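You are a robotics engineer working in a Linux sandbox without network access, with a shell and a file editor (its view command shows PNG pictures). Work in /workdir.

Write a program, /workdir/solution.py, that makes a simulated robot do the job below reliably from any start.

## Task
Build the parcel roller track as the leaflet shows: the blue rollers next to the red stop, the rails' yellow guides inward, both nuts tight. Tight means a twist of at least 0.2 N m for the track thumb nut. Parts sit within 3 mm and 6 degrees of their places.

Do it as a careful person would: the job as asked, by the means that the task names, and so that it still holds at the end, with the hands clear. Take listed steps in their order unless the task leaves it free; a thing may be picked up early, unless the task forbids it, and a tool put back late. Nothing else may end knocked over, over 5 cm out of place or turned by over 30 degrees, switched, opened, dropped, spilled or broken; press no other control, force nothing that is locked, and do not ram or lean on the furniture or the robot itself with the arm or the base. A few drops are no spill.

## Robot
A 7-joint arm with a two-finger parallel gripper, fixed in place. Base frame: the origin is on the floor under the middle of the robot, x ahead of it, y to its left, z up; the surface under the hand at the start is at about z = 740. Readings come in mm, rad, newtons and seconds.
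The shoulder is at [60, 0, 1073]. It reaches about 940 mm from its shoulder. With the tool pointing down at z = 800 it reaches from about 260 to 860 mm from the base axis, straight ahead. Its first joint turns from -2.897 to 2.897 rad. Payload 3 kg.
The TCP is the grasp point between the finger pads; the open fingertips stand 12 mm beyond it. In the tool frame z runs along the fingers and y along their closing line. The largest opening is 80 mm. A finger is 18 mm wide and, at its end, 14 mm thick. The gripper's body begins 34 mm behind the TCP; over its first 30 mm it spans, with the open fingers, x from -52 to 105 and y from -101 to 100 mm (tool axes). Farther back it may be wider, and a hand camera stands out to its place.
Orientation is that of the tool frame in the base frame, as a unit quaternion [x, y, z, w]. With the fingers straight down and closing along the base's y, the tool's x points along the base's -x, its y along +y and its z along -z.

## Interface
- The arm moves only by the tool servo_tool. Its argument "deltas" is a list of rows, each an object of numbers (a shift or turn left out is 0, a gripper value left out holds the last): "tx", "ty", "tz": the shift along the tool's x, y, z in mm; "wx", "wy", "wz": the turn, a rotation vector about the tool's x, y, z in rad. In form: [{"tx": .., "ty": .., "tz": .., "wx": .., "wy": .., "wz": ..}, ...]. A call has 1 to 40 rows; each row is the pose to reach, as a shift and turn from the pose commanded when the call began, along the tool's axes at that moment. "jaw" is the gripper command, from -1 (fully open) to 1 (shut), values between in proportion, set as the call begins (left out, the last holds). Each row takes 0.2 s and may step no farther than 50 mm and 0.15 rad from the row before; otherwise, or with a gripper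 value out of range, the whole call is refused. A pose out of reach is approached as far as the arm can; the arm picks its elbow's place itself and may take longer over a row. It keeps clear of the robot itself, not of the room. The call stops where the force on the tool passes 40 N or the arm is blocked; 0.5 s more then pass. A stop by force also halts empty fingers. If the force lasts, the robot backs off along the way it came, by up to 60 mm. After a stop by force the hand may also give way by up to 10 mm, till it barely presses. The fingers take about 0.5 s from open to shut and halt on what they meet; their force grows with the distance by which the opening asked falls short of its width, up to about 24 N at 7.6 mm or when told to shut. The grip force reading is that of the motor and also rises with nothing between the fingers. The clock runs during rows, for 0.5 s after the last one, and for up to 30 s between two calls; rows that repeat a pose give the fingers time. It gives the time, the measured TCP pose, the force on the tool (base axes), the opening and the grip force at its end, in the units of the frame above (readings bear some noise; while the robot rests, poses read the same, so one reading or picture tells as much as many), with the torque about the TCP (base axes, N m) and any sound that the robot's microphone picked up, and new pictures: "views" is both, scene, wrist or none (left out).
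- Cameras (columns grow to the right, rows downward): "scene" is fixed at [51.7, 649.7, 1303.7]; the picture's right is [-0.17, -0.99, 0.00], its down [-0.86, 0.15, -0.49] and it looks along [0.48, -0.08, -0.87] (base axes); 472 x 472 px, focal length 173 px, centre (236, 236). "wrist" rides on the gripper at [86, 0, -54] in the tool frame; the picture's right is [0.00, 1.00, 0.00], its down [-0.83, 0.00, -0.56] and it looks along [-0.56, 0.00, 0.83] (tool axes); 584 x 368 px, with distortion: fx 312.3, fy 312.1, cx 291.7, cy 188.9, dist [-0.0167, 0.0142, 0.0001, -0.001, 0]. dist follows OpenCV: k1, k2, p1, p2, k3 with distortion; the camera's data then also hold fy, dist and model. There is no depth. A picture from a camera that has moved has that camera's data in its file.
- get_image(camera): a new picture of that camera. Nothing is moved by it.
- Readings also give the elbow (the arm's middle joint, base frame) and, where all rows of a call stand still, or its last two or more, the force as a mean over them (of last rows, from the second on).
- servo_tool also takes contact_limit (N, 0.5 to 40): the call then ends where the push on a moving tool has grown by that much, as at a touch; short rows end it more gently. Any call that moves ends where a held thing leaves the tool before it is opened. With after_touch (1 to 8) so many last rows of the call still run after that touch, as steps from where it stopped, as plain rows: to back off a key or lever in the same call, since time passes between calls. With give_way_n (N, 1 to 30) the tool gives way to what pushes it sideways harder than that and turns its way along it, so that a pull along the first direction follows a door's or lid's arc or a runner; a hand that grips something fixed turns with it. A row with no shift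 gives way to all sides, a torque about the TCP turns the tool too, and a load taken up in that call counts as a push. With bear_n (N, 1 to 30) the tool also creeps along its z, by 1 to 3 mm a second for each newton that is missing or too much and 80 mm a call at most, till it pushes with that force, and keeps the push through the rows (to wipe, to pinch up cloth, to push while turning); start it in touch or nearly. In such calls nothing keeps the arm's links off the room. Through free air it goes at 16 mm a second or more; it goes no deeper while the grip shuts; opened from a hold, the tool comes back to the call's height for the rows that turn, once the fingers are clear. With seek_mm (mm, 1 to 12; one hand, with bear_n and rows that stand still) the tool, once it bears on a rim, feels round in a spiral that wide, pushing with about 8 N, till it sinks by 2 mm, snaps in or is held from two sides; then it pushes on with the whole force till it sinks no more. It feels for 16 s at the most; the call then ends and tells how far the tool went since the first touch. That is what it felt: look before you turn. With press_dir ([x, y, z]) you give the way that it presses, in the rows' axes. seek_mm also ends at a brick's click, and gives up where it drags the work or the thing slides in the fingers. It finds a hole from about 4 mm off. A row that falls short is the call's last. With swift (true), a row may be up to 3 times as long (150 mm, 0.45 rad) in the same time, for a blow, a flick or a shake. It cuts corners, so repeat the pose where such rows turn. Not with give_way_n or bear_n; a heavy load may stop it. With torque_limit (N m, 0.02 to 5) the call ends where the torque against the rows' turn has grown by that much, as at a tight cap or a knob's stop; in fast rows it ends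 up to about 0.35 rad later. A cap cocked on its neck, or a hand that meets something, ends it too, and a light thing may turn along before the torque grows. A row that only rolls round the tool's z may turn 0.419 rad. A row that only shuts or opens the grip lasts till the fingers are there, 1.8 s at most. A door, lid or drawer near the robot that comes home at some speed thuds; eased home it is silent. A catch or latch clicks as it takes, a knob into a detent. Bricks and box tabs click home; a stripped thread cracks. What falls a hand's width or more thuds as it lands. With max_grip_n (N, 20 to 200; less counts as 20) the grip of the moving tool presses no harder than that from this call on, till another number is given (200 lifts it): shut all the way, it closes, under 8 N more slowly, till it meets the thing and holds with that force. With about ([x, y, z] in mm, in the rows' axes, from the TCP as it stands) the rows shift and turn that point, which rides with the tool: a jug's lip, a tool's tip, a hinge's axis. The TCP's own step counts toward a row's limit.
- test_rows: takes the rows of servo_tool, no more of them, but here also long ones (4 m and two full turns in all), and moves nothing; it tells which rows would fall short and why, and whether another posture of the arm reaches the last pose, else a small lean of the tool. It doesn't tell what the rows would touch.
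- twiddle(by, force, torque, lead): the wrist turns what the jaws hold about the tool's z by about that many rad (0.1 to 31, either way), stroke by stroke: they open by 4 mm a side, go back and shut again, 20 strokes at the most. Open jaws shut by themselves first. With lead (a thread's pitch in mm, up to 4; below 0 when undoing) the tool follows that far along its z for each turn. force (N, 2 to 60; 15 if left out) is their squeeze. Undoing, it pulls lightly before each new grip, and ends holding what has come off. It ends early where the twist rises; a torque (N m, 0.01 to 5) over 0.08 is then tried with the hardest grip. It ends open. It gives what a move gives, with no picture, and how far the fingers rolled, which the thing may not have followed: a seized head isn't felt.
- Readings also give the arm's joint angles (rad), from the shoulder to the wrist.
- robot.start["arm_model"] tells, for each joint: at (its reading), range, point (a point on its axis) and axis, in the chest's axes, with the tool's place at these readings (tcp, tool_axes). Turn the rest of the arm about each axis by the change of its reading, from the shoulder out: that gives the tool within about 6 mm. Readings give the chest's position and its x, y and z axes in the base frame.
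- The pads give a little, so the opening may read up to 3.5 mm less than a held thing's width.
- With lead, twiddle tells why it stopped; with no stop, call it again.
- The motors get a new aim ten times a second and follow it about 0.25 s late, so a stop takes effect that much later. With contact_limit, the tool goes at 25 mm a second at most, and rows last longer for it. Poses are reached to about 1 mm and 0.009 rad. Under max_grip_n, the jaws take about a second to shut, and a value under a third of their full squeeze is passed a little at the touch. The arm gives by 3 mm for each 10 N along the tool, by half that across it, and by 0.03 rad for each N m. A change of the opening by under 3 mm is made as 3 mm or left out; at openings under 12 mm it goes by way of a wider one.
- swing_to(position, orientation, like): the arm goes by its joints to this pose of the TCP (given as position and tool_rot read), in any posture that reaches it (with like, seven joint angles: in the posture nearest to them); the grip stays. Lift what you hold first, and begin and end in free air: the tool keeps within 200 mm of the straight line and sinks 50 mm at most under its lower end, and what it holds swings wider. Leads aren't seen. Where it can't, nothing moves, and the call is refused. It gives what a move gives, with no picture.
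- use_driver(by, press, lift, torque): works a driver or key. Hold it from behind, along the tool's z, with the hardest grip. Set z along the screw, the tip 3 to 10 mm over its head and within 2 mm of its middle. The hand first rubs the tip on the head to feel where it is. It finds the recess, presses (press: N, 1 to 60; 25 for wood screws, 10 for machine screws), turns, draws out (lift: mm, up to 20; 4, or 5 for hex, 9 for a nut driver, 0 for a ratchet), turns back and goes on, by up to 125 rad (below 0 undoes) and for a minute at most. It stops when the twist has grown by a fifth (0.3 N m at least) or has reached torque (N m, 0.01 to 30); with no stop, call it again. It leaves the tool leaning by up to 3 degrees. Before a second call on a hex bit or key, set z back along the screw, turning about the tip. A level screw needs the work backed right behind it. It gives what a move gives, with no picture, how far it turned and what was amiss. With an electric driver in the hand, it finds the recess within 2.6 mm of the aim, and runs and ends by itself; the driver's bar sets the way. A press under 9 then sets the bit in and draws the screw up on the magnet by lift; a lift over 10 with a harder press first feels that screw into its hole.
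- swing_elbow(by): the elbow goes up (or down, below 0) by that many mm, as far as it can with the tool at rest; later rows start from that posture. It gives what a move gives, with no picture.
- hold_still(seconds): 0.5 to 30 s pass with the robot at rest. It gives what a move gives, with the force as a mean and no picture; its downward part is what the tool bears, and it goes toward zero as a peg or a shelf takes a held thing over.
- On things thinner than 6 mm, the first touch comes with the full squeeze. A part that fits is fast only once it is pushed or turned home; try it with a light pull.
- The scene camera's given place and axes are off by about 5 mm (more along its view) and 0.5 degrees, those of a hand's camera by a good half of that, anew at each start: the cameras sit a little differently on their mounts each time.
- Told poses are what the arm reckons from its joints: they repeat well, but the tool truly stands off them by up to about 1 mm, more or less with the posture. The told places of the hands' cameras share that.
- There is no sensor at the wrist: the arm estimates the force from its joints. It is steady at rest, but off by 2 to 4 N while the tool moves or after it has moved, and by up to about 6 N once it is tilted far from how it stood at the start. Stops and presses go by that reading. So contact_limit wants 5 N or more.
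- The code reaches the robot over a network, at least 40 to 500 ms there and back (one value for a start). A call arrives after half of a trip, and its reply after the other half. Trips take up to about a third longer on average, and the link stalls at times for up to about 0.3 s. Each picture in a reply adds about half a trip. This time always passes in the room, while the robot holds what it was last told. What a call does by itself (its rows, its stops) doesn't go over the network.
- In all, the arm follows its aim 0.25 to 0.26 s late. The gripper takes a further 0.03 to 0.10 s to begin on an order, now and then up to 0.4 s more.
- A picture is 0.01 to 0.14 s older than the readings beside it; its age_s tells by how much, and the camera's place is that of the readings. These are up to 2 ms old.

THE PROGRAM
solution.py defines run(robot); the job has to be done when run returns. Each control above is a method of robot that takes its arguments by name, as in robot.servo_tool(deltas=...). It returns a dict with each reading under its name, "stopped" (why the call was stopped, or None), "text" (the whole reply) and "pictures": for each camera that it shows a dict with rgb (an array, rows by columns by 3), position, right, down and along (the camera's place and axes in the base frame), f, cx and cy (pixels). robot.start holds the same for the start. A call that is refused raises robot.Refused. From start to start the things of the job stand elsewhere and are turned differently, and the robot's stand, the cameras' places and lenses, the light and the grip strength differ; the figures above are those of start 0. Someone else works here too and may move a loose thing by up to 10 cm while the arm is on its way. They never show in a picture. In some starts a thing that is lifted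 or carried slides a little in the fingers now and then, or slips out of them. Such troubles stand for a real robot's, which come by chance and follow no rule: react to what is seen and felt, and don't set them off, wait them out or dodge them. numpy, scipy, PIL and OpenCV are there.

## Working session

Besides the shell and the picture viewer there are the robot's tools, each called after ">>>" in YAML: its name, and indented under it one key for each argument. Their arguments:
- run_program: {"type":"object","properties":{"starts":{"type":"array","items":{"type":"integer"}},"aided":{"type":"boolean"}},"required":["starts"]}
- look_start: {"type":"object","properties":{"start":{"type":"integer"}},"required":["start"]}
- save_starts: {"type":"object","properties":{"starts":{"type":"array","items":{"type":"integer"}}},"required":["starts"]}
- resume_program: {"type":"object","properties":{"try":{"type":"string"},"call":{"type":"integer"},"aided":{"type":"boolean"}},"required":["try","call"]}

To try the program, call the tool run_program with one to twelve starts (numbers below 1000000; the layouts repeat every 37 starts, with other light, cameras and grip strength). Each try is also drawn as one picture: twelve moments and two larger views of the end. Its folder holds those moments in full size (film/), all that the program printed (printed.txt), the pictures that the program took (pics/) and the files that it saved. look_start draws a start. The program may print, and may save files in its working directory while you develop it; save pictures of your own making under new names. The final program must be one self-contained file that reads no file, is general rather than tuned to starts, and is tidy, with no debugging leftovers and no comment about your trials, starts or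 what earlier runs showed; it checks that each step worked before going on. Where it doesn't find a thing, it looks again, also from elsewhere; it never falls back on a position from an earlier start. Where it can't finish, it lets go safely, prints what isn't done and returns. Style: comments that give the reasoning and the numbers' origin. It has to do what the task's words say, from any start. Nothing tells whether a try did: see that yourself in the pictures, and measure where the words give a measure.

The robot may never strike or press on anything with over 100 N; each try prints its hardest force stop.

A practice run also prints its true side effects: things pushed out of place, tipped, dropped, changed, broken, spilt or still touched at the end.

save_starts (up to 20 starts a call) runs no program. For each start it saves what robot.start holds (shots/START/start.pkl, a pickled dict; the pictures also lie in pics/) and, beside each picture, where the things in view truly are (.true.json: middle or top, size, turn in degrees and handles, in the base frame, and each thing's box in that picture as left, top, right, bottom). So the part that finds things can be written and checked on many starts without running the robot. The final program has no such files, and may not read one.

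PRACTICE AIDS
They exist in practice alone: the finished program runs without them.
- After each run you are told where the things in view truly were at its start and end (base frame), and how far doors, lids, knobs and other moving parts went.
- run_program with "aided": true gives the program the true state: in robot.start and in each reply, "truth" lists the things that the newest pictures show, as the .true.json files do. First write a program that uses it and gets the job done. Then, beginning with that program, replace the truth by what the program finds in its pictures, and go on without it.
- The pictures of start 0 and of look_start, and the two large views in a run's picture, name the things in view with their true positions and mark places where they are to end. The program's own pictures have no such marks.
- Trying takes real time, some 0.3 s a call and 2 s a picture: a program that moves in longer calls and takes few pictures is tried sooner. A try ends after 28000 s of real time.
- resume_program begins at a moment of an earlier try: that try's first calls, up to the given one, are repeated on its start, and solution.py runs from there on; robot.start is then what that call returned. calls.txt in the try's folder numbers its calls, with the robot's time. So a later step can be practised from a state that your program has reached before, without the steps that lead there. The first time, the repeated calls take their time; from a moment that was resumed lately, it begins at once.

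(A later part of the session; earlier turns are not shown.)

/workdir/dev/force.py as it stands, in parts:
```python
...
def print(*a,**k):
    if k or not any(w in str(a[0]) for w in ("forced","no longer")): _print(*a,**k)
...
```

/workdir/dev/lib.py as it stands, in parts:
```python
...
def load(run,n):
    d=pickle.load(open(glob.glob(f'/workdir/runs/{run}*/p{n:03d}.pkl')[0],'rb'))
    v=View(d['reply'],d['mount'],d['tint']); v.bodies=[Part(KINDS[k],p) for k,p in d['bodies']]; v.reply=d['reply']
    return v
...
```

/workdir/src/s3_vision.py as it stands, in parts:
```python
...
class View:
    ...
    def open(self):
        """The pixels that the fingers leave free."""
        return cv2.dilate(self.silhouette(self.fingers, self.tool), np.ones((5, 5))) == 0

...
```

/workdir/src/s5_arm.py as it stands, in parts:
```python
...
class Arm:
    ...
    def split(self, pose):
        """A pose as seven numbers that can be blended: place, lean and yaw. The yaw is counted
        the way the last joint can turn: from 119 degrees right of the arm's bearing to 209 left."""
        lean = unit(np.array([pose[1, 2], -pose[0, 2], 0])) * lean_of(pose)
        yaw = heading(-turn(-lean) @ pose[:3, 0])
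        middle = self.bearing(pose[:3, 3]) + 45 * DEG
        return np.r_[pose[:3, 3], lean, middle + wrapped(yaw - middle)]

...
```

View /workdir/tmp/m.png

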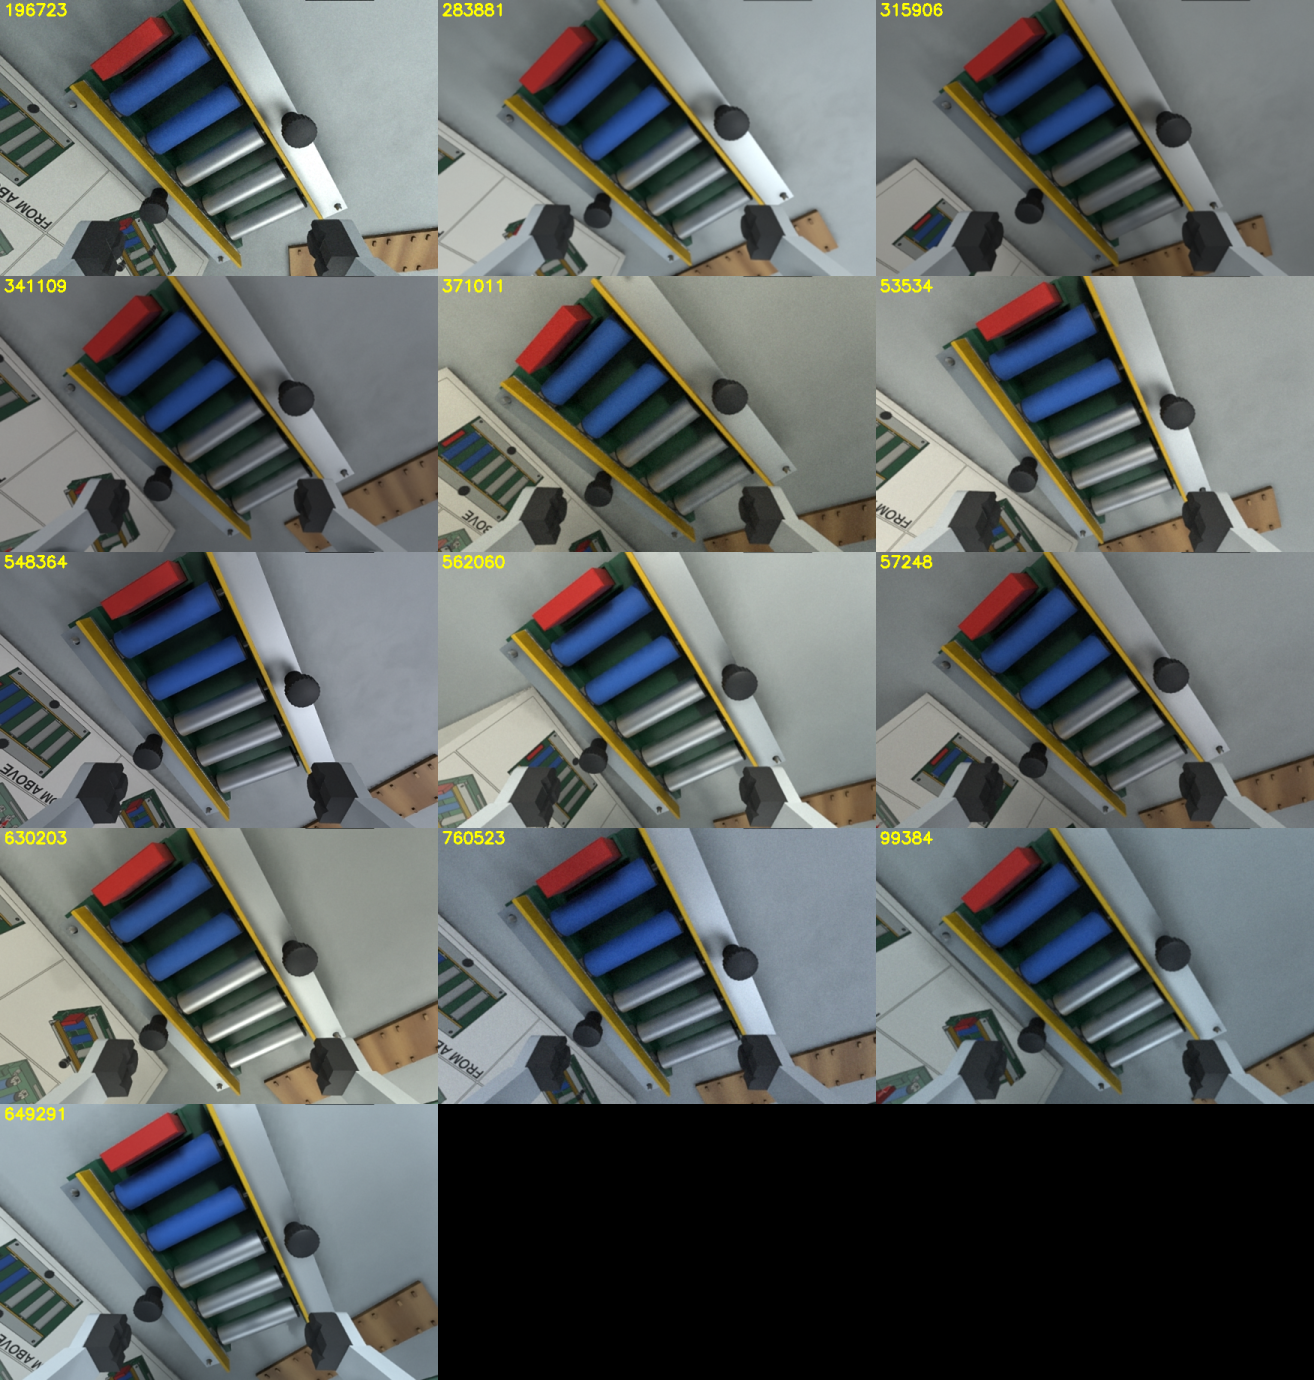

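```bash
cd /workdir; sed -n 205,262p runs/036_start649291/calls.txt | awk '{printf "%s:%s ", $1,$2}'; echo; ls runs/036_start649291/pics | grep wrist.png | awk -F_ '{printf "%s ",$1}'; echo; cat runs/036_start649291/pics/001_wrist.json | head -c 600; echo; grep -n twiddle runs/035_start283881/calls.txt;  sed -n 255,310p runs/035_start283881/calls.txt | awk '{printf "%s:%s ", $1,$2}'; echo; ls runs/035_start283881/pics | grep wrist.png | awk -F_ '{printf "%s ",$1}'
```

```text
205:466.5 206:473.4 207:475.2 208:476.6 209:478.1 210:479.2 211:480.6 212:483.4 213:488.1 214:493.5 215:507.2 216:509.6 217:510.8 218:512.3 219:513.5 220:518.1 221:519.3 222:520.3 223:522.1 224:523.2 225:524.2 226:525.4 227:526.6 228:527.8 229:529.6 230:530.6 231:531.6 232:532.8 233:533.9 234:539.1 235:543.9 236:545.2 237:546.2 238:547.7 239:548.9 240:553.3 241:554.7 242:555.7 243:556.6 244:557.6 245:558.6 246:559.6 247:560.6 248:561.6 249:563.2 250:564.2 251:565.2 252:566.2 253:567.4 254:572.1 255:573.1 256:578.1 257:579.3 258:580.3 259:581.8 260:582.9 261:589.0 262:591.4 
000 001 002 004 005 007 008 010 012 014 016 018 023 031 032 037 045 046 055 063 064 071 076 078 084 093 094 099 107 108 113 121 122 129 139 141 146 152 154 159 169 170 174 181 182 183 188 196 197 200 205 213 214 215 220 227 228 229 233 240 241 243 248 249 250 251 254 258 265 271 273 274 279 293 294 296 302 314 315 316 320 329 330 350 351 352 353 354 358 365 366 383 384 385 386 
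{"position": [78.2, 337.5, 1070.2], "right": [-0.9985, 0.0541, 0.0059], "down": [0.044, 0.7378, 0.6737], "along": [0.0322, 0.6729, -0.7391], "f": 312.3, "cx": 291.7, "cy": 188.9, "fy": 312.1, "dist": [-0.0167, 0.0142, 0.0001, -0.001, 0], "model": "radial", "age_s": 0.111}
300:300 635.3 s twiddle
302:302 709.1 s twiddle
307:307 751.9 s twiddle
341:341 866.1 s twiddle
343:343 926.0 s twiddle
345:345 973.3 s twiddle
255:505.8 256:510.2 257:511.1 258:512.3 259:513.5 260:519.3 261:521.0 262:521.9 263:522.7 264:523.8 265:524.5 266:525.4 267:526.2 268:527.1 269:527.9 270:529.3 271:530.0 272:531.0 273:532.0 274:536.4 275:542.8 276:543.9 277:545.1 278:546.1 279:550.1 280:551.0 281:551.7 282:552.5 283:553.3 284:554.0 285:554.8 286:555.5 287:556.3 288:557.3 289:558.0 290:559.0 291:560.2 292:564.6 293:568.7 294:569.6 295:570.4 296:571.1 297:571.9 298:572.7 299:573.4 300:635.3 301:636.1 302:709.1 303:709.9 304:713.1 305:714.6 306:715.5 307:751.9 308:752.7 309:753.6 310:756.4 
000 005 007 009 011 012 014 015 017 019 021 023 025 027 032 039 041 049 062 063 069 076 077 082 090 091 096 104 105 110 117 118 119 124 131 133 137 145 146 151 157 159 166 175 177 181 195 196 197 202 208 209 212 216 224 229 230 237 243 244 246 250 259 260 261 265 271 272 275 279 293 294 296 301 314 315 316 320 333 334 354 355 356 357 358 362 369 381 383 395 397 398 399 
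```

```bash
cd /workdir && cmp solution.py dev/final_v1.py && echo same; wc -l solution.py; ls runs | tail -40; cat tmp/v3.py | head -80
```

```text
same
2053 solution.py
032_start143
032_start144
032_start145
033_start109438
033_start216669
033_start300978
033_start302858
033_start340575
033_start365151
033_start471440
033_start575312
033_start614555
033_start665089
033_start815513
033_start9846
034_start237659
034_start350508
034_start355062
034_start379083
034_start502989
034_start514844
034_start523699
034_start617461
034_start695073
034_start727251
034_start855757
034_start928851
035_start196723
035_start283881
035_start315906
035_start341109
035_start371011
035_start53534
035_start548364
035_start562060
035_start57248
035_start630203
035_start760523
035_start99384
036_start649291
import numpy as np
S=[[(0,0),(-50,0),(-100,0)],[(50,0),(100,0)],[(0,72),(0,-72)],[(129.5,0)],[(0,80),(0,-80)],[(x,y) for x in range(-100,101,50) for y in (-64,64)]]
def report(D):
    for s,(f,*g) in D.items():
        a=np.radians(f[2]); R=np.array([[np.cos(a),-np.sin(a)],[np.sin(a),np.cos(a)]])
        print(s,[round(float(max([np.linalg.norm(np.array(k)-(np.array(p)-f[:2])@R,axis=1).min() for p in ps],default=0)),1) for ps,k in zip(g,S)])
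if __name__=='__main__': report({
355062:((372,603,-57),[(372,603),(345,644),(316,685)],[(399,561)],[(432,642),(311,562)],[],[(305,559),(439,647)],[(425,638),(398,680),(453,596),(371,721)]),
695073:((367,619,-53),[(367,620),(337,660),(306,698)],[(398,580)],[(423,663),(310,576)],[],[(303,571),(430,668)],[(448,618),(418,658),(358,738),(387,698)]),
855757:((351,572,-40),[(351,572),(313,605),(275,637)],[(389,540)],[(304,518),(398,626)],[],[(299,511),(403,633)],[(430,588),(354,653),(316,686),(392,621)]),
379083:((374,603,-47),[(373,603),(340,639),(306,676)],[(407,565),(442,530)],[(321,554),(427,652)],[(462,509)],[(315,549),(432,658)],[(455,610),(420,647),(387,683),(353,720)]),
928851:((348,604,-54),[(347,604),(318,645),(288,684)],[(377,564)],[(290,561),(406,647)],[],[(412,651),(283,556)],[(399,642),(429,602),(369,682),(340,722)]),
617461:((337,590,-43),[(337,590),(300,624),(264,657)],[(373,556)],[(385,642),(288,537)],[],[(392,648),(282,531)],[(381,636),(344,670),(417,602),(308,705)]),
237659:((373,576,-46),[(373,576),(338,611),(304,647)],[(407,539)],[(321,526),(425,626)],[],[(315,520),(430,631)],[(349,692),(453,584),(419,620),(384,656)]),
502989:((367,593,-57),[(368,593),(340,636),(312,677)],[(394,552),(423,510)],[(428,634),(307,554)],[(439,485)],[(301,549),(434,637)],[(448,587),(421,629),(393,670),(366,712)]),
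514844:((355,565,-48),[(354,565),(322,603),(289,639)],[(388,527)],[(302,517),(409,613)],[],[(415,618),(295,512)],[(337,682),(436,570),(403,607),(370,645)]),
727251:((677,177,-76),[(678,177),(665,225),(652,274)],[(689,128),(701,80)],[(607,160),(747,195)],[(709,51)],[(599,157),(755,196)],[(751,144),(739,192),(727,240),(715,290)]),
350508:((349,575,-48),[(349,575),(315,613),(282,650)],[(382,538)],[(295,527),(402,622)],[],[(409,628),(289,522)],[(430,580),(363,656),(396,618),(331,693)]),
523699:((353,605,-59),[(353,604),(327,648),(302,691)],[(379,562)],[(291,567),(414,641)],[],[(284,564),(422,646)],[(382,680),(434,595),(408,638),(356,723)])})
```

```bash
cd /workdir && cat runs/036_start649291/printed.txt; echo ------; cat runs/035_start283881/printed.txt; echo -----; ls runs/036_start649291; head -5 runs/036_start649291/calls.txt
```

```text
red stop: the part slipped out of the fingers
The track is built and both nuts are tight.
------
block at -50 in the near wall: things are no longer where they were
far nut: the arm fell short of a pose
far nut: the arm fell short of a pose
The track is built and both nuts are tight.
-----
calls.txt
film
film.png
pics
printed.txt
solution.py
1 4.3 s servo_tool
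2 13.1 s servo_tool
3 16.8 s servo_tool
4 20.8 s servo_tool
5 24.7 s servo_tool
```

```bash
cd /workdir && ls runs/036_start649291/pics | grep png | tr '\n' ' ' | cut -c1-3000; echo; python - <<'E'
import json,glob
for f in sorted(glob.glob('runs/036_start649291/pics/*wrist.json')):
    n=int(f.split('/')[-1][:3])
    if n>=195:
        d=json.load(open(f)); print(n,[round(x) for x in d['position']],[round(x,2) for x in d['along']], d.get('time_s',''))
E
cat dev/devlog.py | head -60
```

```text
000_scene.png 000_wrist.png 001_wrist.png 002_wrist.png 004_wrist.png 005_wrist.png 007_wrist.png 008_wrist.png 010_wrist.png 012_wrist.png 014_wrist.png 016_wrist.png 018_wrist.png 023_wrist.png 031_wrist.png 032_wrist.png 037_wrist.png 045_wrist.png 046_wrist.png 055_wrist.png 063_wrist.png 064_wrist.png 071_wrist.png 076_wrist.png 078_wrist.png 084_wrist.png 093_wrist.png 094_wrist.png 099_wrist.png 107_wrist.png 108_wrist.png 113_wrist.png 121_wrist.png 122_wrist.png 129_wrist.png 139_wrist.png 141_wrist.png 146_wrist.png 152_wrist.png 154_wrist.png 159_wrist.png 169_wrist.png 170_wrist.png 174_wrist.png 181_wrist.png 182_wrist.png 183_wrist.png 188_wrist.png 196_wrist.png 197_wrist.png 200_wrist.png 205_wrist.png 213_wrist.png 214_wrist.png 215_wrist.png 220_wrist.png 227_wrist.png 228_wrist.png 229_wrist.png 233_wrist.png 240_wrist.png 241_wrist.png 243_wrist.png 248_wrist.png 249_wrist.png 250_wrist.png 251_wrist.png 254_wrist.png 258_wrist.png 265_wrist.png 271_wrist.png 273_wrist.png 274_wrist.png 279_wrist.png 293_wrist.png 294_wrist.png 296_wrist.png 302_wrist.png 314_wrist.png 315_wrist.png 316_wrist.png 320_wrist.png 329_wrist.png 330_wrist.png 350_wrist.png 351_wrist.png 352_wrist.png 353_wrist.png 354_wrist.png 358_wrist.png 365_wrist.png 366_wrist.png 383_wrist.png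 384_wrist.png 385_wrist.png 386_wrist.png 

196 [242, 594, 881] [0.41, 0.38, -0.83] 
197 [377, 578, 927] [-0.38, 0.41, -0.83] 
200 [232, 760, 854] [-0.43, 0.51, -0.74] 
205 [205, 626, 845] [0.45, 0.43, -0.78] 
213 [201, 624, 876] [0.46, 0.43, -0.78] 
214 [342, 614, 926] [-0.39, 0.41, -0.83] 
215 [120, 597, 864] [-0.47, 0.3, -0.83] 
220 [310, 520, 852] [0.41, 0.38, -0.83] 
227 [309, 519, 881] [0.41, 0.38, -0.83] 
228 [444, 504, 927] [-0.38, 0.41, -0.83] 
229 [203, 732, 863] [-0.44, 0.36, -0.82] 
233 [344, 484, 852] [0.41, 0.38, -0.83] 
240 [344, 482, 881] [0.41, 0.38, -0.83] 
241 [478, 468, 926] [-0.39, 0.41, -0.83] 
243 [475, 444, 900] [0.46, -0.33, -0.83] 
248 [470, 445, 891] [0.47, -0.31, -0.83] 
249 [496, 462, 919] [0.25, -0.36, -0.9] 
250 [481, 347, 920] [0.34, 0.28, -0.9] 
251 [611, 358, 919] [-0.39, 0.22, -0.89] 
254 [489, 443, 898] [0.43, -0.36, -0.83] 
258 [364, 462, 890] [0.41, 0.38, -0.83] 
265 [366, 464, 898] [0.39, 0.36, -0.85] 
271 [366, 464, 912] [0.4, 0.38, -0.83] 
273 [493, 452, 918] [-0.38, 0.41, -0.83] 
274 [306, 404, 869] [-0.38, 0.31, -0.87] 
279 [425, 608, 888] [-0.33, 0.35, -0.87] 
293 [423, 609, 913] [-0.36, 0.38, -0.86] 
294 [290, 570, 979] [0.41, 0.38, -0.83] 
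296 [184, 386, 875] [-0.3, 0.29, -0.91] 
302 [260, 615, 895] [0.28, -0.3, -0.91] 
314 [268, 610, 916] [0.28, -0.3, -0.91] 
315 [208, 492, 979] [0.41, 0.39, -0.83] 
316 [562, 359, 872] [0.49, 0.28, -0.83] 
320 [335, 610, 893] [0.4, 0.39, -0.83] 
329 [334, 609, 919] [0.42, 0.39, -0.82] 
330 [460, 604, 938] [-0.39, 0.42, -0.82] 
350 [437, 593, 914] [-0.26, 0.5, -0.83] 
351 [241, 542, 992] [0.36, 0.25, -0.9] 
352 [374, 497, 992] [-0.12, 0.43, -0.89] 
353 [459, 605, 932] [-0.38, 0.41, -0.83] 
354 [471, 464, 872] [0.48, 0.28, -0.83] 
358 [217, 503, 891] [0.41, 0.38, -0.83] 
365 [216, 502, 922] [0.42, 0.39, -0.82] 
366 [341, 496, 938] [-0.38, 0.42, -0.83] 
383 [198, 534, 915] [0.53, 0.17, -0.83] 
384 [240, 542, 991] [0.36, 0.25, -0.9] 
385 [374, 498, 992] [-0.12, 0.43, -0.9] 
386 [342, 496, 931] [-0.39, 0.41, -0.83] 
import time, pickle
def _fmt(x):
    if isinstance(x,np.ndarray): return '['+' '.join(f'{v:.2f}' for v in x.ravel())+']'
    if isinstance(x,(float,np.floating)): return f'{x:.2f}'
    if isinstance(x,(list,tuple)): return '('+' '.join(map(_fmt,x))+')'
    return str(x)
_log=open('log.txt','w')
def note(*a): print(*map(_fmt,a),file=_log,flush=True)
_view=Bench.view; _n=[0]
def _saving(self):
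    r=dict(self.arm.reply); _n[0]+=1
    pickle.dump(dict(reply=r,mount=self.mount,tint=self.tint,bodies=[(b.kind.name,b.pose) for b in self.bodies()]),open(f'p{_n[0]:03d}.pkl','wb'))
    _log.write(f'[p{_n[0]}]')
    return _view(self)
Bench.view=_saving
```

View /workdir/runs/036_start649291/film.png

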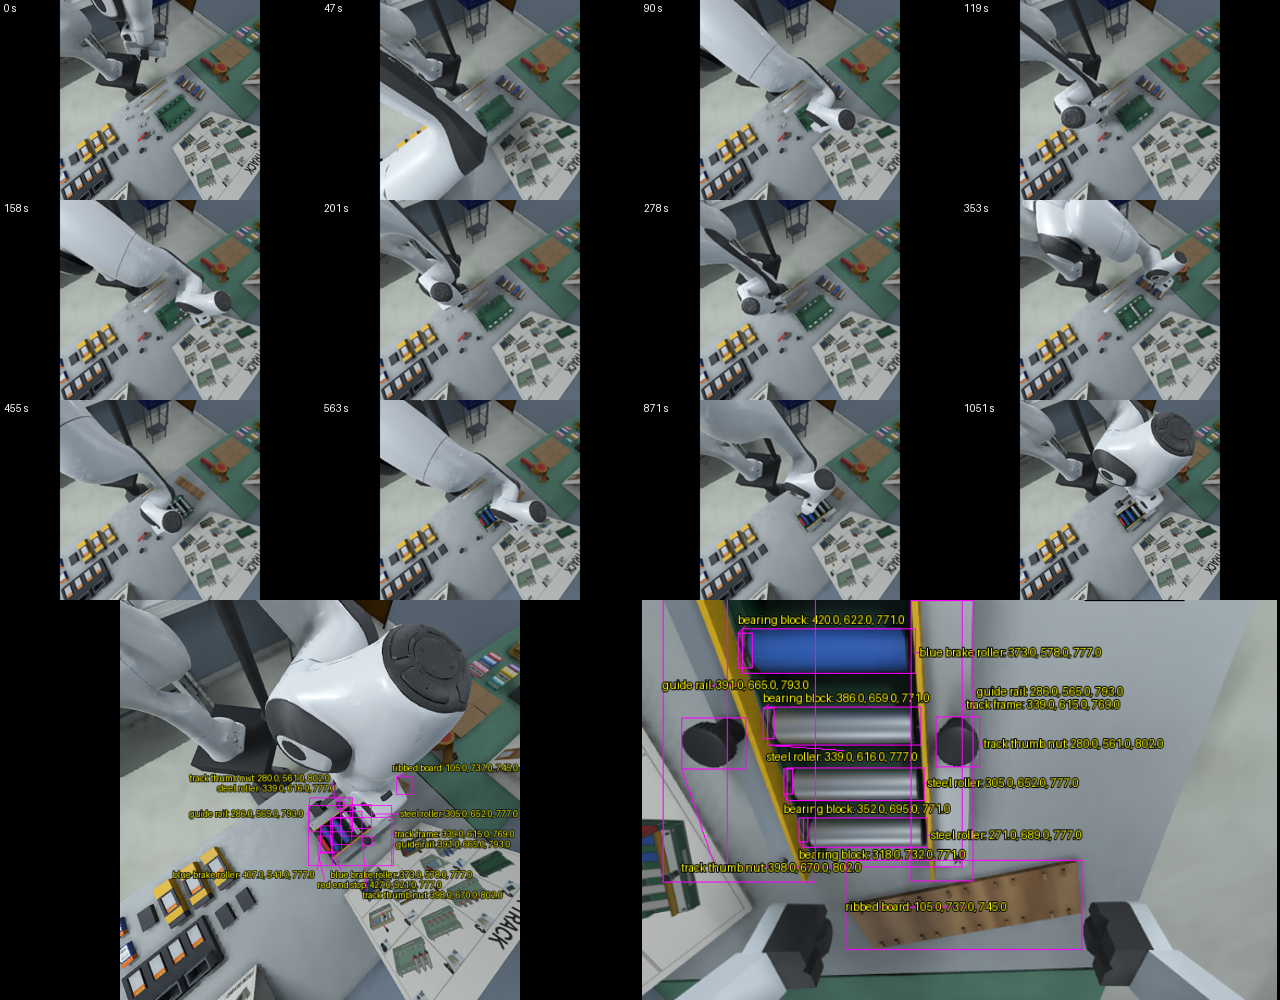

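```bash
cd /workdir && python - <<'E'
from PIL import Image, ImageDraw
ns=[243,248,249,250,251,254,258,265,271]
M=Image.new('RGB',(584*3,368*3))
for i,n in enumerate(ns):
    im=Image.open(f'runs/036_start649291/pics/{n:03d}_wrist.png').convert('RGB'); ImageDraw.Draw(im).text((5,5),str(n),fill=(255,255,0)); M.paste(im,(584*(i%3),368*(i//3)))
M.save('tmp/m.png')
E
sed -n 195,260p runs/036_start649291/calls.txt | tr '\n' ';'
```

```text
195 443.7 s servo_tool;196 445.4 s servo_tool;197 446.6 s servo_tool;198 454.8 s servo_tool;199 456.0 s servo_tool;200 457.2 s servo_tool;201 458.4 s servo_tool;202 459.4 s servo_tool;203 460.6 s servo_tool;204 461.8 s servo_tool;205 466.5 s servo_tool;206 473.4 s servo_tool;207 475.2 s servo_tool;208 476.6 s servo_tool;209 478.1 s servo_tool;210 479.2 s servo_tool;211 480.6 s servo_tool;212 483.4 s servo_tool;213 488.1 s servo_tool;214 493.5 s servo_tool;215 507.2 s servo_tool;216 509.6 s servo_tool;217 510.8 s servo_tool;218 512.3 s servo_tool;219 513.5 s servo_tool;220 518.1 s servo_tool;221 519.3 s servo_tool;222 520.3 s servo_tool;223 522.1 s servo_tool;224 523.2 s servo_tool;225 524.2 s servo_tool;226 525.4 s servo_tool;227 526.6 s servo_tool;228 527.8 s servo_tool;229 529.6 s servo_tool;230 530.6 s servo_tool;231 531.6 s servo_tool;232 532.8 s servo_tool;233 533.9 s servo_tool;234 539.1 s servo_tool;235 543.9 s servo_tool;236 545.2 s servo_tool;237 546.2 s servo_tool;238 547.7 s servo_tool;239 548.9 s servo_tool;240 553.3 s servo_tool;241 554.7 s servo_tool;242 555.7 s servo_tool;243 556.6 s servo_tool;244 557.6 s servo_tool;245 558.6 s servo_tool;246 559.6 s servo_tool;247 560.6 s servo_tool;248 561.6 s servo_tool;249 563.2 s servo_tool;250 564.2 s servo_tool;251 565.2 s servo_tool;252 566.2 s servo_tool;253 567.4 s servo_tool;254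 572.1 s servo_tool;255 573.1 s test_rows;256 578.1 s servo_tool;257 579.3 s servo_tool;258 580.3 s servo_tool;259 581.8 s servo_tool;260 582.9 s servo_tool;
```

View /workdir/tmp/m.png

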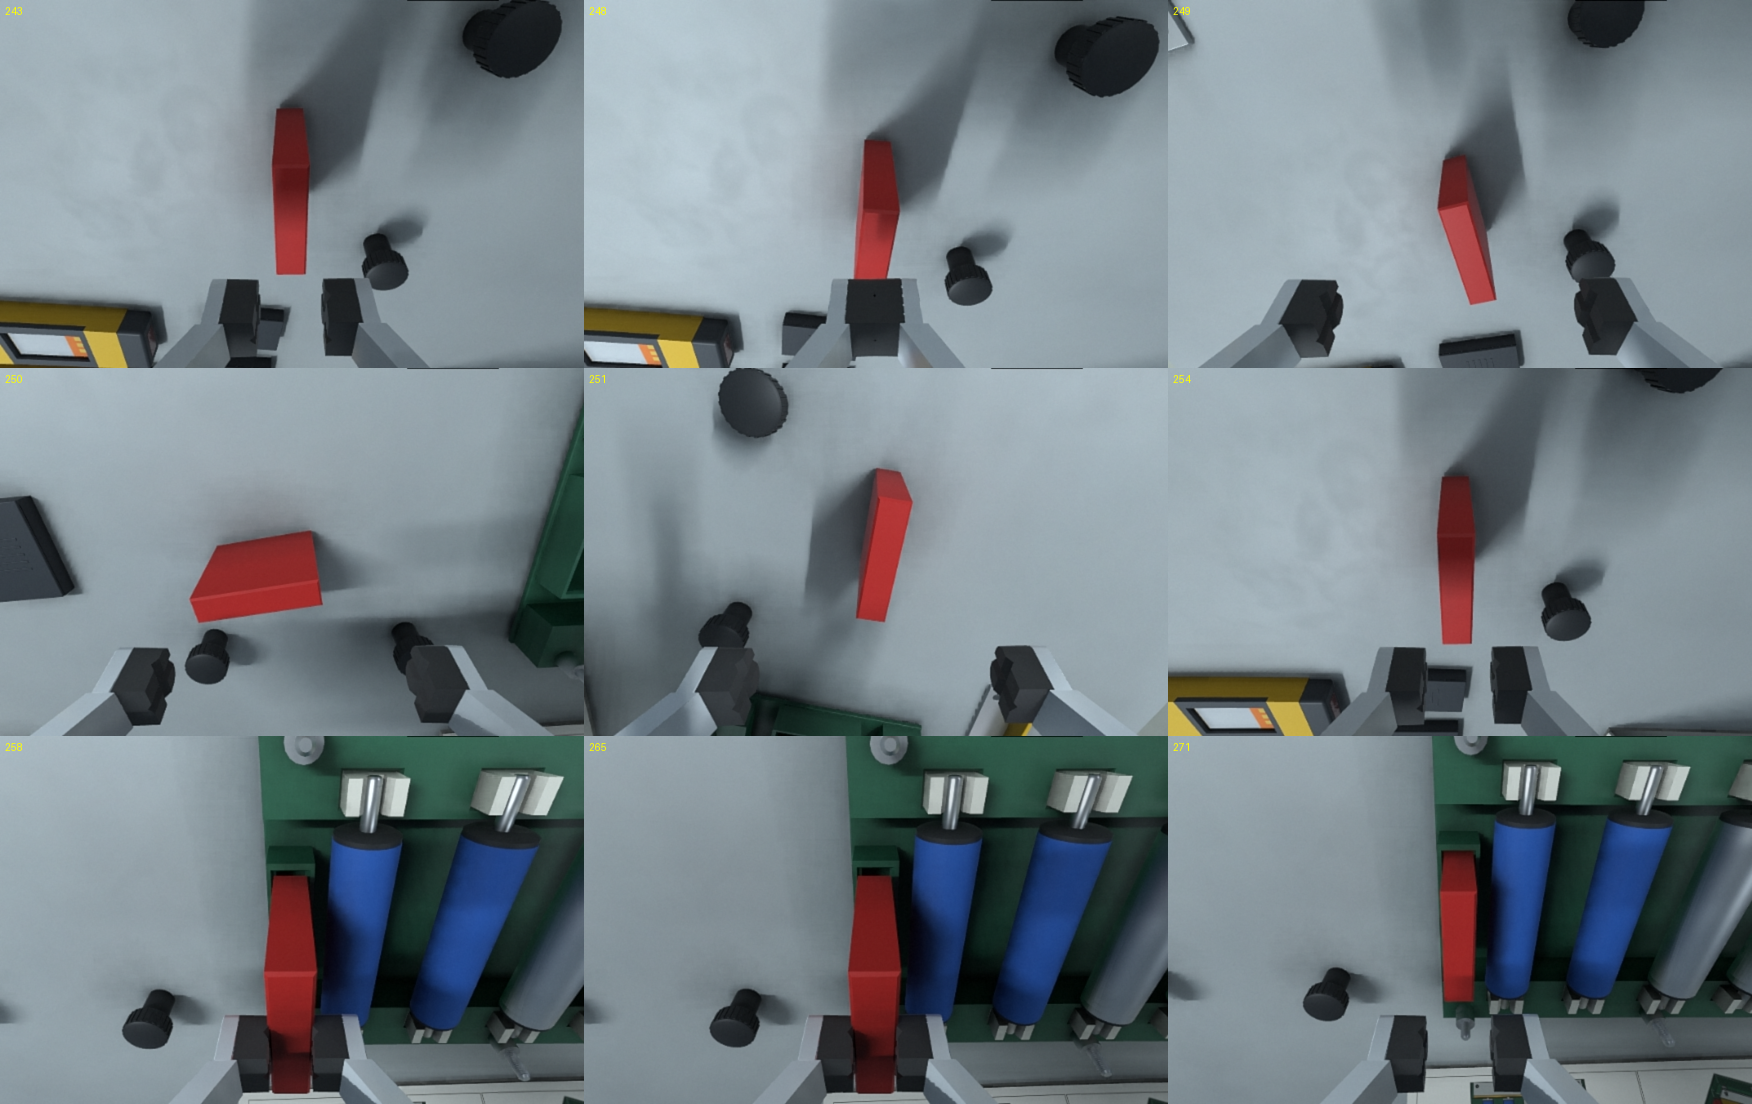

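```bash
cd /workdir && grep -n "^class \|^def \|    def " solution.py | sed -n 1,220p
```

```text
32:def pose_of(place=(0, 0, 0), axes=None):
40:def turn(vector):
45:def turn_vector(axes):
49:def apply(pose, points):
53:def inverse(pose):
57:def shifted(pose, by):
61:def nudged(pose, twist, axes=np.eye(3)):
66:def norm(vector):
70:def unit(vectors):
74:def heading(vector):
78:def level(angle):
83:def all_round(number):
88:def wrapped(angle, period=2 * np.pi):
92:def angle_between(a, b):
98:class Shape:
101:    def __init__(self, step):
110:    def spaced(self, a, b):
117:    def add(self, points, tangents):
121:    def line(self, a, b):
124:    def path(self, corners):
128:    def rectangle(self, x, y, z):
131:    def circle(self, middle, radius):
135:    def solid(self, x, y, z):
138:    def hollow(self, x, y, z):
142:    def chamfer(self, x, y, z, by):
153:    def drum(self, radius, z):
158:    def hides(self, points, eye):
160:        def through(low, high):
187:    def outline(self, pose, eye):
204:    def surface(self, step):
206:        def spread(low, high):
219:    def skin(self):
224:    def hulls(self):
232:    def corners(self):
235:    def distance(self, points):
244:    def field(self):
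250:    def gap(self, points):
268:def frame_shape():
288:def block_shape():
304:def roller_shape():
312:def stop_shape():
323:def rail_shape():
339:def nut_shape():
346:def leaflet_shape():
354:def finger_shape(opening, margin=0.0):
365:def pad_shape():
376:def hand_shape(opening):
390:class Kind:
393:    def __init__(self, name, shape, colour, core, slack, period, axis=Z, stance=UPRIGHT, raised=0.0):
404:    def height(self, axes):
408:    def pose(self, middle, axes):
441:def tool_pose(reply):
445:def told_mount(reply):
452:class View:
455:    def __init__(self, reply, mount, tint=None):
469:    def eye(self):
472:    def project(self, points):
484:    def rays(self, pixels):
489:    def land(self, pixels, height):
494:    def inside(self, pixels, border=4):
498:    def whole(self, pixels):
503:    def read(self, image, pixels):
507:    def shows(self, points):
515:    def outline(self, shape, pose):
526:    def channels(self):
533:    def grain(self):
538:    def least_slope(self, brightness):
543:    def tones(self):
554:    def coloured(self, colour):
560:    def silhouette(self, shape, pose):
568:    def open(self):
573:    def ridges(self):
585:    def edge_map(self, radius):
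594:    def edges_near(self, pixels, normals, reach):
614:    def match(self, shape, pose, reach):
623:    def support(self, shape, pose, within=0.8):
634:def misfit(view, pairs, pose):
640:def solve(residuals, x, spread, reach):
652:def fit(views, shape, guess, spread, pivot, axes=np.eye(3), reaches=(4, 3, 2, 1.5, 1, 1)):
658:    def moved(x):
676:class Part:
677:    def __init__(self, kind, pose, score=1.0):
683:    def middle(self):
687:    def core(self):
691:    def skin(self):
695:    def bottom(self):
698:    def distance(self, points):
702:def edge_scores(view, kind, axes, middles, slack):
719:def standing_guesses(view, kind, near, within):
743:def unexplained(view, kind, bodies):
756:def carved(views, kind, bodies, grid, reach, doubt):
775:def fallen_guesses(views, kind, bodies, near, doubt):
785:    def holding(cells, offsets):
791:    def stepped(reach):
818:def sheen(view, roller):
831:def footness(view, pose):
842:def filling(view, part):
847:def likeness(view, part, new=True):
866:def refined(views, part, slack, new=True):
882:def plausibility(part, bodies):
893:def fitted(views, rough):
910:def distinct(ranked, enough):
919:def polished(views, part, new=True):
932:def search(view, kind, near=None, within=0, enough=0.68):
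938:def search_fallen(views, kind, bodies, near, doubt):
940:    def ranked(parts):
953:def calibration(views, told, guess):
955:    def unknowns(x):
961:    def residuals(x):
966:    def matched_alone(view):
986:class Trouble(Exception):
990:class Slipped(Trouble):
994:class GiveUp(Exception):
1003:def facing(yaw, pitch=0.0):
1008:def backed(tool, by):
1012:def lean_of(tool):
1016:def turn_between(a, b):
1020:class Arm:
1023:    def __init__(self, robot):
1030:    def pose(self):
1034:    def width(self):
1037:    def bearing(self, place):
1040:    def within_reach(self, pose):
1045:    def split(self, pose):
1053:    def strain(self, pose):
1075:    def between(self, start, goal, stride=45.0, swing=0.12):
1082:    def through(self, goals, *steps):
1085:    def rows(self, poses):
1094:    def reaches(self, *goals):
1099:    def servo(self, poses, opening=None, **options):
1110:    def go(self, *goals, stride=45.0, picture=False, **options):
1129:    def move(self, *goals, **options):
1135:    def settle(self, goal, tolerance):
1143:    def sink(self, height, **options):
1146:    def press(self, height):
1155:    def untwist(self):
1167:    def jaws(self, opening):
1170:    def screw(self, torque):
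1182:class Grip:
1183:    def __init__(self, pose, width, cost, give=3.5):
1188:    def opening(self):
1192:    def clears(self, points):
1196:def pinches(kind, closing, width, anchors, cost=0.0, top=Z, within=180):
1206:def roller_pinches(kind, width, anchors, within):
1212:def grips_of(kind):
1241:def grabs(part):
1267:def twins(kind):
1278:class Seat:
1281:    def __init__(self, name, kind, place, entry, axes=UPRIGHT):
1289:    def done(self):
1292:    def admit(self, part, frame):
1307:def leaflet_steps():
1328:def cells(points):
1332:def room(tool, opening, obstacles):
1339:class Bench:
1342:    def __init__(self, arm, seats):
1354:    def bodies(self, but=()):
1363:    def missing(self):
1368:    def obstacles(self, *but):
1373:    def relief(self, *but):
1379:    def free_spots(self, part):
1395:    def travel(self, *goals, **options):
1412:    def limber(self):
1425:    def view(self):
1428:    def screened(self, view, *but):
1432:    def view_from(self, tool):
1443:    def look(self, target, distance, aside=0.0, pitch=0.0):
1456:    def find_frame(self):
1469:    def calibrate(self, frame):
1486:    def find_frame_again(self):
1492:        def support_from(guess):
1506:    def find_leaflet(self):
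1516:    def review(self, view):
1541:    def local(self, points):
1544:    def admit(self, part, view):
1551:    def scan(self, view, kinds, near=None, within=0):
1560:    def find_foot(self, stop):
1563:        def from_close(pose):
1571:    def spots(self):
1577:    def survey(self):
1589:    def hunt(self, kind, place):
1611:    def seek_anew(self, part):
1625:def crowding(gap):
1630:def room_along(tools, grip, obstacles):
1638:def room_to_pick(part, grip, obstacles):
1643:def room_to_place(grip, target, obstacles):
1648:def suiting(grip, poses, lean=MOST_LEAN):
1655:class Planner:
1658:    def __init__(self, arm, bench):
1662:    def doubt(self, tool):
1667:    def cheapest(self, parts, grips, poses, costs, lean=MOST_LEAN):
1673:        def push(cost, *plan):
1698:    def to_seat(self, parts, seat):
1703:    def to_draw(self, part):
1714:    def to_table(self, part):
1738:    def effort(self, part, grips, obstacles):
1747:    def on_table(self, part, stances):
1757:    def detour(self, goal):
1774:        def length(via):
1792:class Fitter:
1795:    def __init__(self, arm, bench):
1799:    def pick(self, part, grip):
1837:    def let_go(self, opening):
1843:    def check_hold(self, view):
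1866:    def check_frame(self, view):
1877:    def insert(self, seat, place):
1881:        def tool_at(height):
1904:    def put_down(self, target):
1917:    def draw(self, target):
1924:    def inspect(self, seat):
1943:    def advance(self, seat):
1982:    def tighten(self, seat):
1986:        def tool_at(yaw):                 # the pads on the upper 12 mm, which is the head
2002:    def fill(self, seat):
2023:    def withdraw(self):
2038:def run(robot):
```

```bash
cd /workdir && cat dev/mk.py; echo ----; cat dev/final.py; echo ----; wc -l src/*; grep -n "#D" src/s*arm* | head -30
```

```text
import sys,glob,pickle
src=''.join(open(f).read() for f in sorted(glob.glob('/workdir/src/s*.py')))
for f in sys.argv[1:]:
    src+='\n'+open(f).read()
if 'MOUNTS' in src: src+='\nMOUNTS=%r\n'%pickle.dumps({k:v.tolist() for k,v in pickle.load(open('/workdir/tmp/mounts.pkl','rb')).items()})
src=src.replace('pickle.loads(MOUNTS)[0]','np.array(pickle.loads(MOUNTS)[0])')
open('/workdir/solution.py','w').write(src.rstrip()+'\n')
----
import glob
src=''.join(open(f).read() for f in sorted(glob.glob('/workdir/src/s*.py')))
open('/workdir/solution.py','w').write('\n'.join(l for l in src.rstrip().split('\n') if not l.endswith('#D'))+'\n')
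----
    95 src/s0_head.py
   162 src/s1_shapes.py
   167 src/s2_parts.py
   246 src/s3_vision.py
   316 src/s4_search.py
   203 src/s5_arm.py
   143 src/s6_grips.py
   307 src/s7_table.py
   446 src/s8_job.py
  2085 total
114:        note("   test_rows", reply["text"][:150])  #D
123:        if self.reply["stopped"] or "reach" in self.reply["text"]: note("   stop:", (self.reply["stopped"] or "")[:70], [l[:120] for l in self.reply["text"].split("\n") if "reach" in l or "sound" in l or "heard" in l])  #D
152:            note("   SHORT", goals[-1][:3, 3], (goals[-1] - self.pose)[:3, 3], turn_between(goals[-1], self.pose) / DEG, np.array(self.reply["joint angles"]))  #D
171:        note("  press", reached - height, np.array(self.reply["contact_force"]))  #D
182:            note("  untwist", joints)  #D
186:            note("  untwisted", np.array(self.reply["joint angles"]), self.reply["stopped"])  #D
198:        note("  twiddle", self.reply["fingers rolled"], self.reply["strokes"], stopped, np.array(self.reply["position"]), [l for l in self.reply["text"].split("\n") if "sound" in l or "crack" in l])  #D
```

```bash
cd /workdir && sed -n 1,30p solution.py; sed -n 980,1180p solution.py
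```

```text
"""Builds the parcel roller track in the order of its leaflet.

    1     the frame stands on the table
    2, 3  five bearing blocks into the far wall, five into the wall with the label
    4, 5  three steel rollers, then two blue ones at the end with the socket
    6     the red stop into its socket
    7     two rails onto the pins, their yellow guides inward
    8     two thumb nuts onto the studs, tight

Everything is found with the hand camera, by fitting the edges of a model of
each part to the picture. Lengths are in mm, angles in rad. A pose is a 4 x 4
matrix that takes a part's own coordinates to the robot's base frame.
"""
import re
from collections import Counter
from contextlib import suppress
from functools import cache, cached_property
from heapq import heappop, heappush
from itertools import count, permutations, product

import cv2
import numpy as np
from scipy.ndimage import gaussian_filter1d, maximum_filter
from scipy.spatial.transform import Rotation

X, Y, Z = np.eye(3)
DEG = np.pi / 180


# ---------------------------------------------------------------- poses
        on_pads = [view.match(pads, view.tool, reach) for view in views]
        x = solve(residuals, x, spread, reach)
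    return unknowns(x)

# ---------------------------------------------------------------- the arm

class Trouble(Exception):
    """A step went wrong in a way that another try may mend."""


class Slipped(Trouble):
    """The part is no longer between the fingers."""


class GiveUp(Exception):
    """The job can't be finished."""


DOWN = np.diag([-1.0, 1.0, -1.0])         # fingers down, the camera looking along +x
NEAREST = 290.0                           # the elbow is at its end with the tool about 240 from the shoulder's axis
MOST_LEAN = 56 * DEG                      # beyond that the hand's body comes down among the parts


def facing(yaw, pitch=0.0):
    """Tool axes with the camera looking along this heading; pitch raises the view."""
    return turn(Z * yaw) @ turn(-Y * pitch) @ DOWN


def backed(tool, by):
    return shifted(tool, -tool[:3, 2] * by)


def lean_of(tool):
    return angle_between(-Z, tool[:3, 2])


def turn_between(a, b):
    return norm(turn_vector(a[:3, :3].T @ b[:3, :3]))


class Arm:
    """Moves the tool through poses in the base frame and keeps the latest readings."""

    def __init__(self, robot):
        self.robot = robot
        self.reply = robot.start
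        self.shoulder = np.add(robot.start["chest position"], robot.start["arm_model"]["point"][1])
        self.gripping = 0.0               # the width of what the jaws hold

    @property
    def pose(self):
        return tool_pose(self.reply)

    @property
    def width(self):
        return self.reply["width"]

    def bearing(self, place):
        return heading(place - self.shoulder)

    def within_reach(self, pose):
        """The pose, moved outward if the arm would have to fold up for it."""
        outward = (pose[:3, 3] - self.shoulder) * (1, 1, 0)
        return shifted(pose, unit(outward) * max(0, NEAREST - norm(outward)))

    def split(self, pose):
        """A pose as seven numbers that can be blended: place, lean and yaw. The yaw is counted
        the way the last joint can turn: from 119 degrees right of the arm's bearing to 209 left."""
        lean = unit(np.array([pose[1, 2], -pose[0, 2], 0])) * lean_of(pose)
        yaw = heading(-turn(-lean) @ pose[:3, 0])
        middle = self.bearing(pose[:3, 3]) + 45 * DEG
        return np.r_[pose[:3, 3], lean, middle + wrapped(yaw - middle)]

    def strain(self, pose):
        """How awkward a pose is for the arm: about 1 for a lean of 15 degrees, infinite out of reach.
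        By the arm's model, upper arm and forearm are 327 and 393 long, and the last joint lies 88
        aside of the wrist and 207 behind the TCP."""
        lean, along = lean_of(pose), pose[:3, 2]
        outward = pose[:3, 3] - 207 * along - self.shoulder
        aside = unit(outward - (outward @ along) * along)
        wrist = outward - 88 * aside
        stretch = norm(wrist)
        if lean > MOST_LEAN or not 200 < stretch < 714:
            return np.inf
        # Leaning outward unbends the wrist, which flips round once it is straight.
        at_wrist = np.arccos((393 ** 2 + stretch ** 2 - 327 ** 2) / (2 * 393 * stretch))
        bend = (np.arctan2(wrist @ aside, wrist @ along) - at_wrist) / DEG - 12
        # Leaning sideways swings the elbow out, and uses up some of the last joint's range.
        swing = abs(np.arcsin(np.cross(aside, along)[2])) / DEG
        yaw = (self.split(pose)[6] - self.bearing(pose[:3, 3])) / DEG
        if bend < 5:
            return np.inf
        return ((lean / (15 * DEG)) ** 2 + (max(0, stretch - 702) / 8) ** 2 + (max(0, 25 - bend) / 6) ** 2
                + (swing / 25) ** 2 + abs(yaw) / 300 + (max(0, abs(yaw - 45) + swing / 2 - 150) / 10) ** 2)

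    def between(self, start, goal, stride=45.0, swing=0.12):
        """Poses from start to goal in steps that the servo takes (50 mm and 0.15 rad at most)."""
        a, b = self.split(start), self.split(goal)
        steps = int(np.ceil(max(norm((b - a)[:3]) / stride, norm((b - a)[3:]) / swing, 1e-3)))
        blends = (a + (b - a) * k / steps for k in range(1, steps + 1))
        return [pose_of(each[:3], turn(each[3:6]) @ facing(each[6])) for each in blends]

    def through(self, goals, *steps):
        return [pose for a, b in zip([self.pose, *goals], goals) for pose in self.between(a, b, *steps)]

    def rows(self, poses):
        back = inverse(self.pose)         # rows count from the commanded pose: the same, unless the tool presses
        rows, swing = [], np.zeros(3)
        for step in (back @ pose for pose in poses):
            short = turn_vector(step[:3, :3])         # past half a turn, the long way round is meant
            swing = min((short, short - 2 * np.pi * unit(short)), key=lambda way: norm(way - swing))
            rows.append(dict(zip(("tx", "ty", "tz", "wx", "wy", "wz"), map(float, [*step[:3, 3], *swing]))))
        return rows

    def reaches(self, *goals):
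        """Asks the robot whether the arm gets through these poses."""
        reply = self.robot.test_rows(deltas=self.rows(self.through(goals, 300, 0.6)))
        return not re.search(r"short: row \d", reply["text"])

    def servo(self, poses, opening=None, **options):
        """One call through these poses. Returns why it was stopped, or None."""
        if opening is not None:
            options["jaw"] = float(np.clip(1 - opening / 40, -1, 1))
            self.gripping = 0.0
        self.reply = self.robot.servo_tool(deltas=self.rows(poses), **options)
        if self.width < self.gripping / 2:
            self.gripping = 0.0
            raise Slipped("the part slipped out of the fingers")
        return self.reply["stopped"]

    def go(self, *goals, stride=45.0, picture=False, **options):
        """Straight through the goals. Returns why it was stopped, or None."""
        poses = self.through(goals, stride)
        if picture:                       # the arm lags by 0.25 s and a picture by 0.14 s: let it come to rest
            poses.append(poses[-1])
        while poses:
            # A call takes 40 rows, and a rotation vector under half a turn.
            beyond = (k for k, pose in enumerate(poses) if k == 40 or turn_between(self.pose, pose) > 2.8)
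            number = next(beyond, len(poses))
            now, poses = poses[:number], poses[number:]
            stopped = self.servo(now, views="wrist" if picture and not poses else "none", **options)
            if stopped:
                return stopped
            if poses:
                if norm((now[-1] - self.pose)[:3, 3]) > 10 or turn_between(now[-1], self.pose) > 0.1:
                    return "the arm fell short of a pose"
                poses[:1] = self.between(self.pose, poses[0], stride)
        return None

    def move(self, *goals, **options):
        """The same through free air, where the tool has to arrive."""
        stopped = self.go(*goals, **options)
        if stopped or norm((goals[-1] - self.pose)[:3, 3]) > 5 or turn_between(goals[-1], self.pose) > 3 * DEG:
            raise Trouble(stopped or "the arm fell short of a pose")

    def settle(self, goal, tolerance):
        """The joints stick by up to a millimetre; repeat the correction until the tool is this close sideways."""
        for _ in range(8):
            off = (goal - self.pose)[:3, 3]
            if norm(off[:2]) < tolerance and abs(off[2]) < 1.5 and turn_between(goal, self.pose) < tolerance * DEG:
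                return
            self.move(goal)

    def sink(self, height, **options):
        return self.go(shifted(self.pose, Z * (height - self.pose[2, 3])), stride=5, **options)

    def press(self, height):
        """Aims the tool straight down at this height. The arm gives by 0.3 mm a newton, so where
        something is in the way it stays above; returns where, and takes the load off again."""
        stopped = self.sink(height)
        reached = self.pose[2, 3]
        if reached > height + 0.7 and not stopped:
            self.go(shifted(self.pose, Z * (reached - height)))
        return reached

    def untwist(self):
        """On the way round the base the first and third joints turn against each other, until one of
        them is at its end. With the elbow up and over the shoulder, the arm can undo that on the spot."""
        try:
            self.reply = self.robot.swing_elbow(by=400)
            joints = np.array(self.reply["joint angles"])
            joints[:3], joints[4] = (self.bearing(self.pose[:3, 3]), 0, 0), 0
            self.reply = self.robot.swing_to(position=self.reply["position"], orientation=self.reply["tool_rot"],
                                             like=joints.tolist())
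        except self.robot.Refused as refusal:
            print(f"The arm stays in its posture: {refusal}")

    def jaws(self, opening):
        self.servo([self.pose], opening=opening)

    def screw(self, torque):
        """A minute of turning what is between the fingers clockwise, along a thread of 1 mm (M6).
        Returns how far the fingers rolled, and the twist at which that ended (0 if it didn't)."""
        self.reply = self.robot.twiddle(by=25, force=15, torque=torque, lead=1.0)
        stopped = self.reply["stopped"] or ""
        slipping = re.search(r"at about ([\d.]+) N m", stopped)
        twist = torque if "torque asked for" in stopped else float(slipping[1]) if slipping else 0.0
        return self.reply["fingers rolled"], twist


# ---------------------------------------------------------------- grips and seats
```

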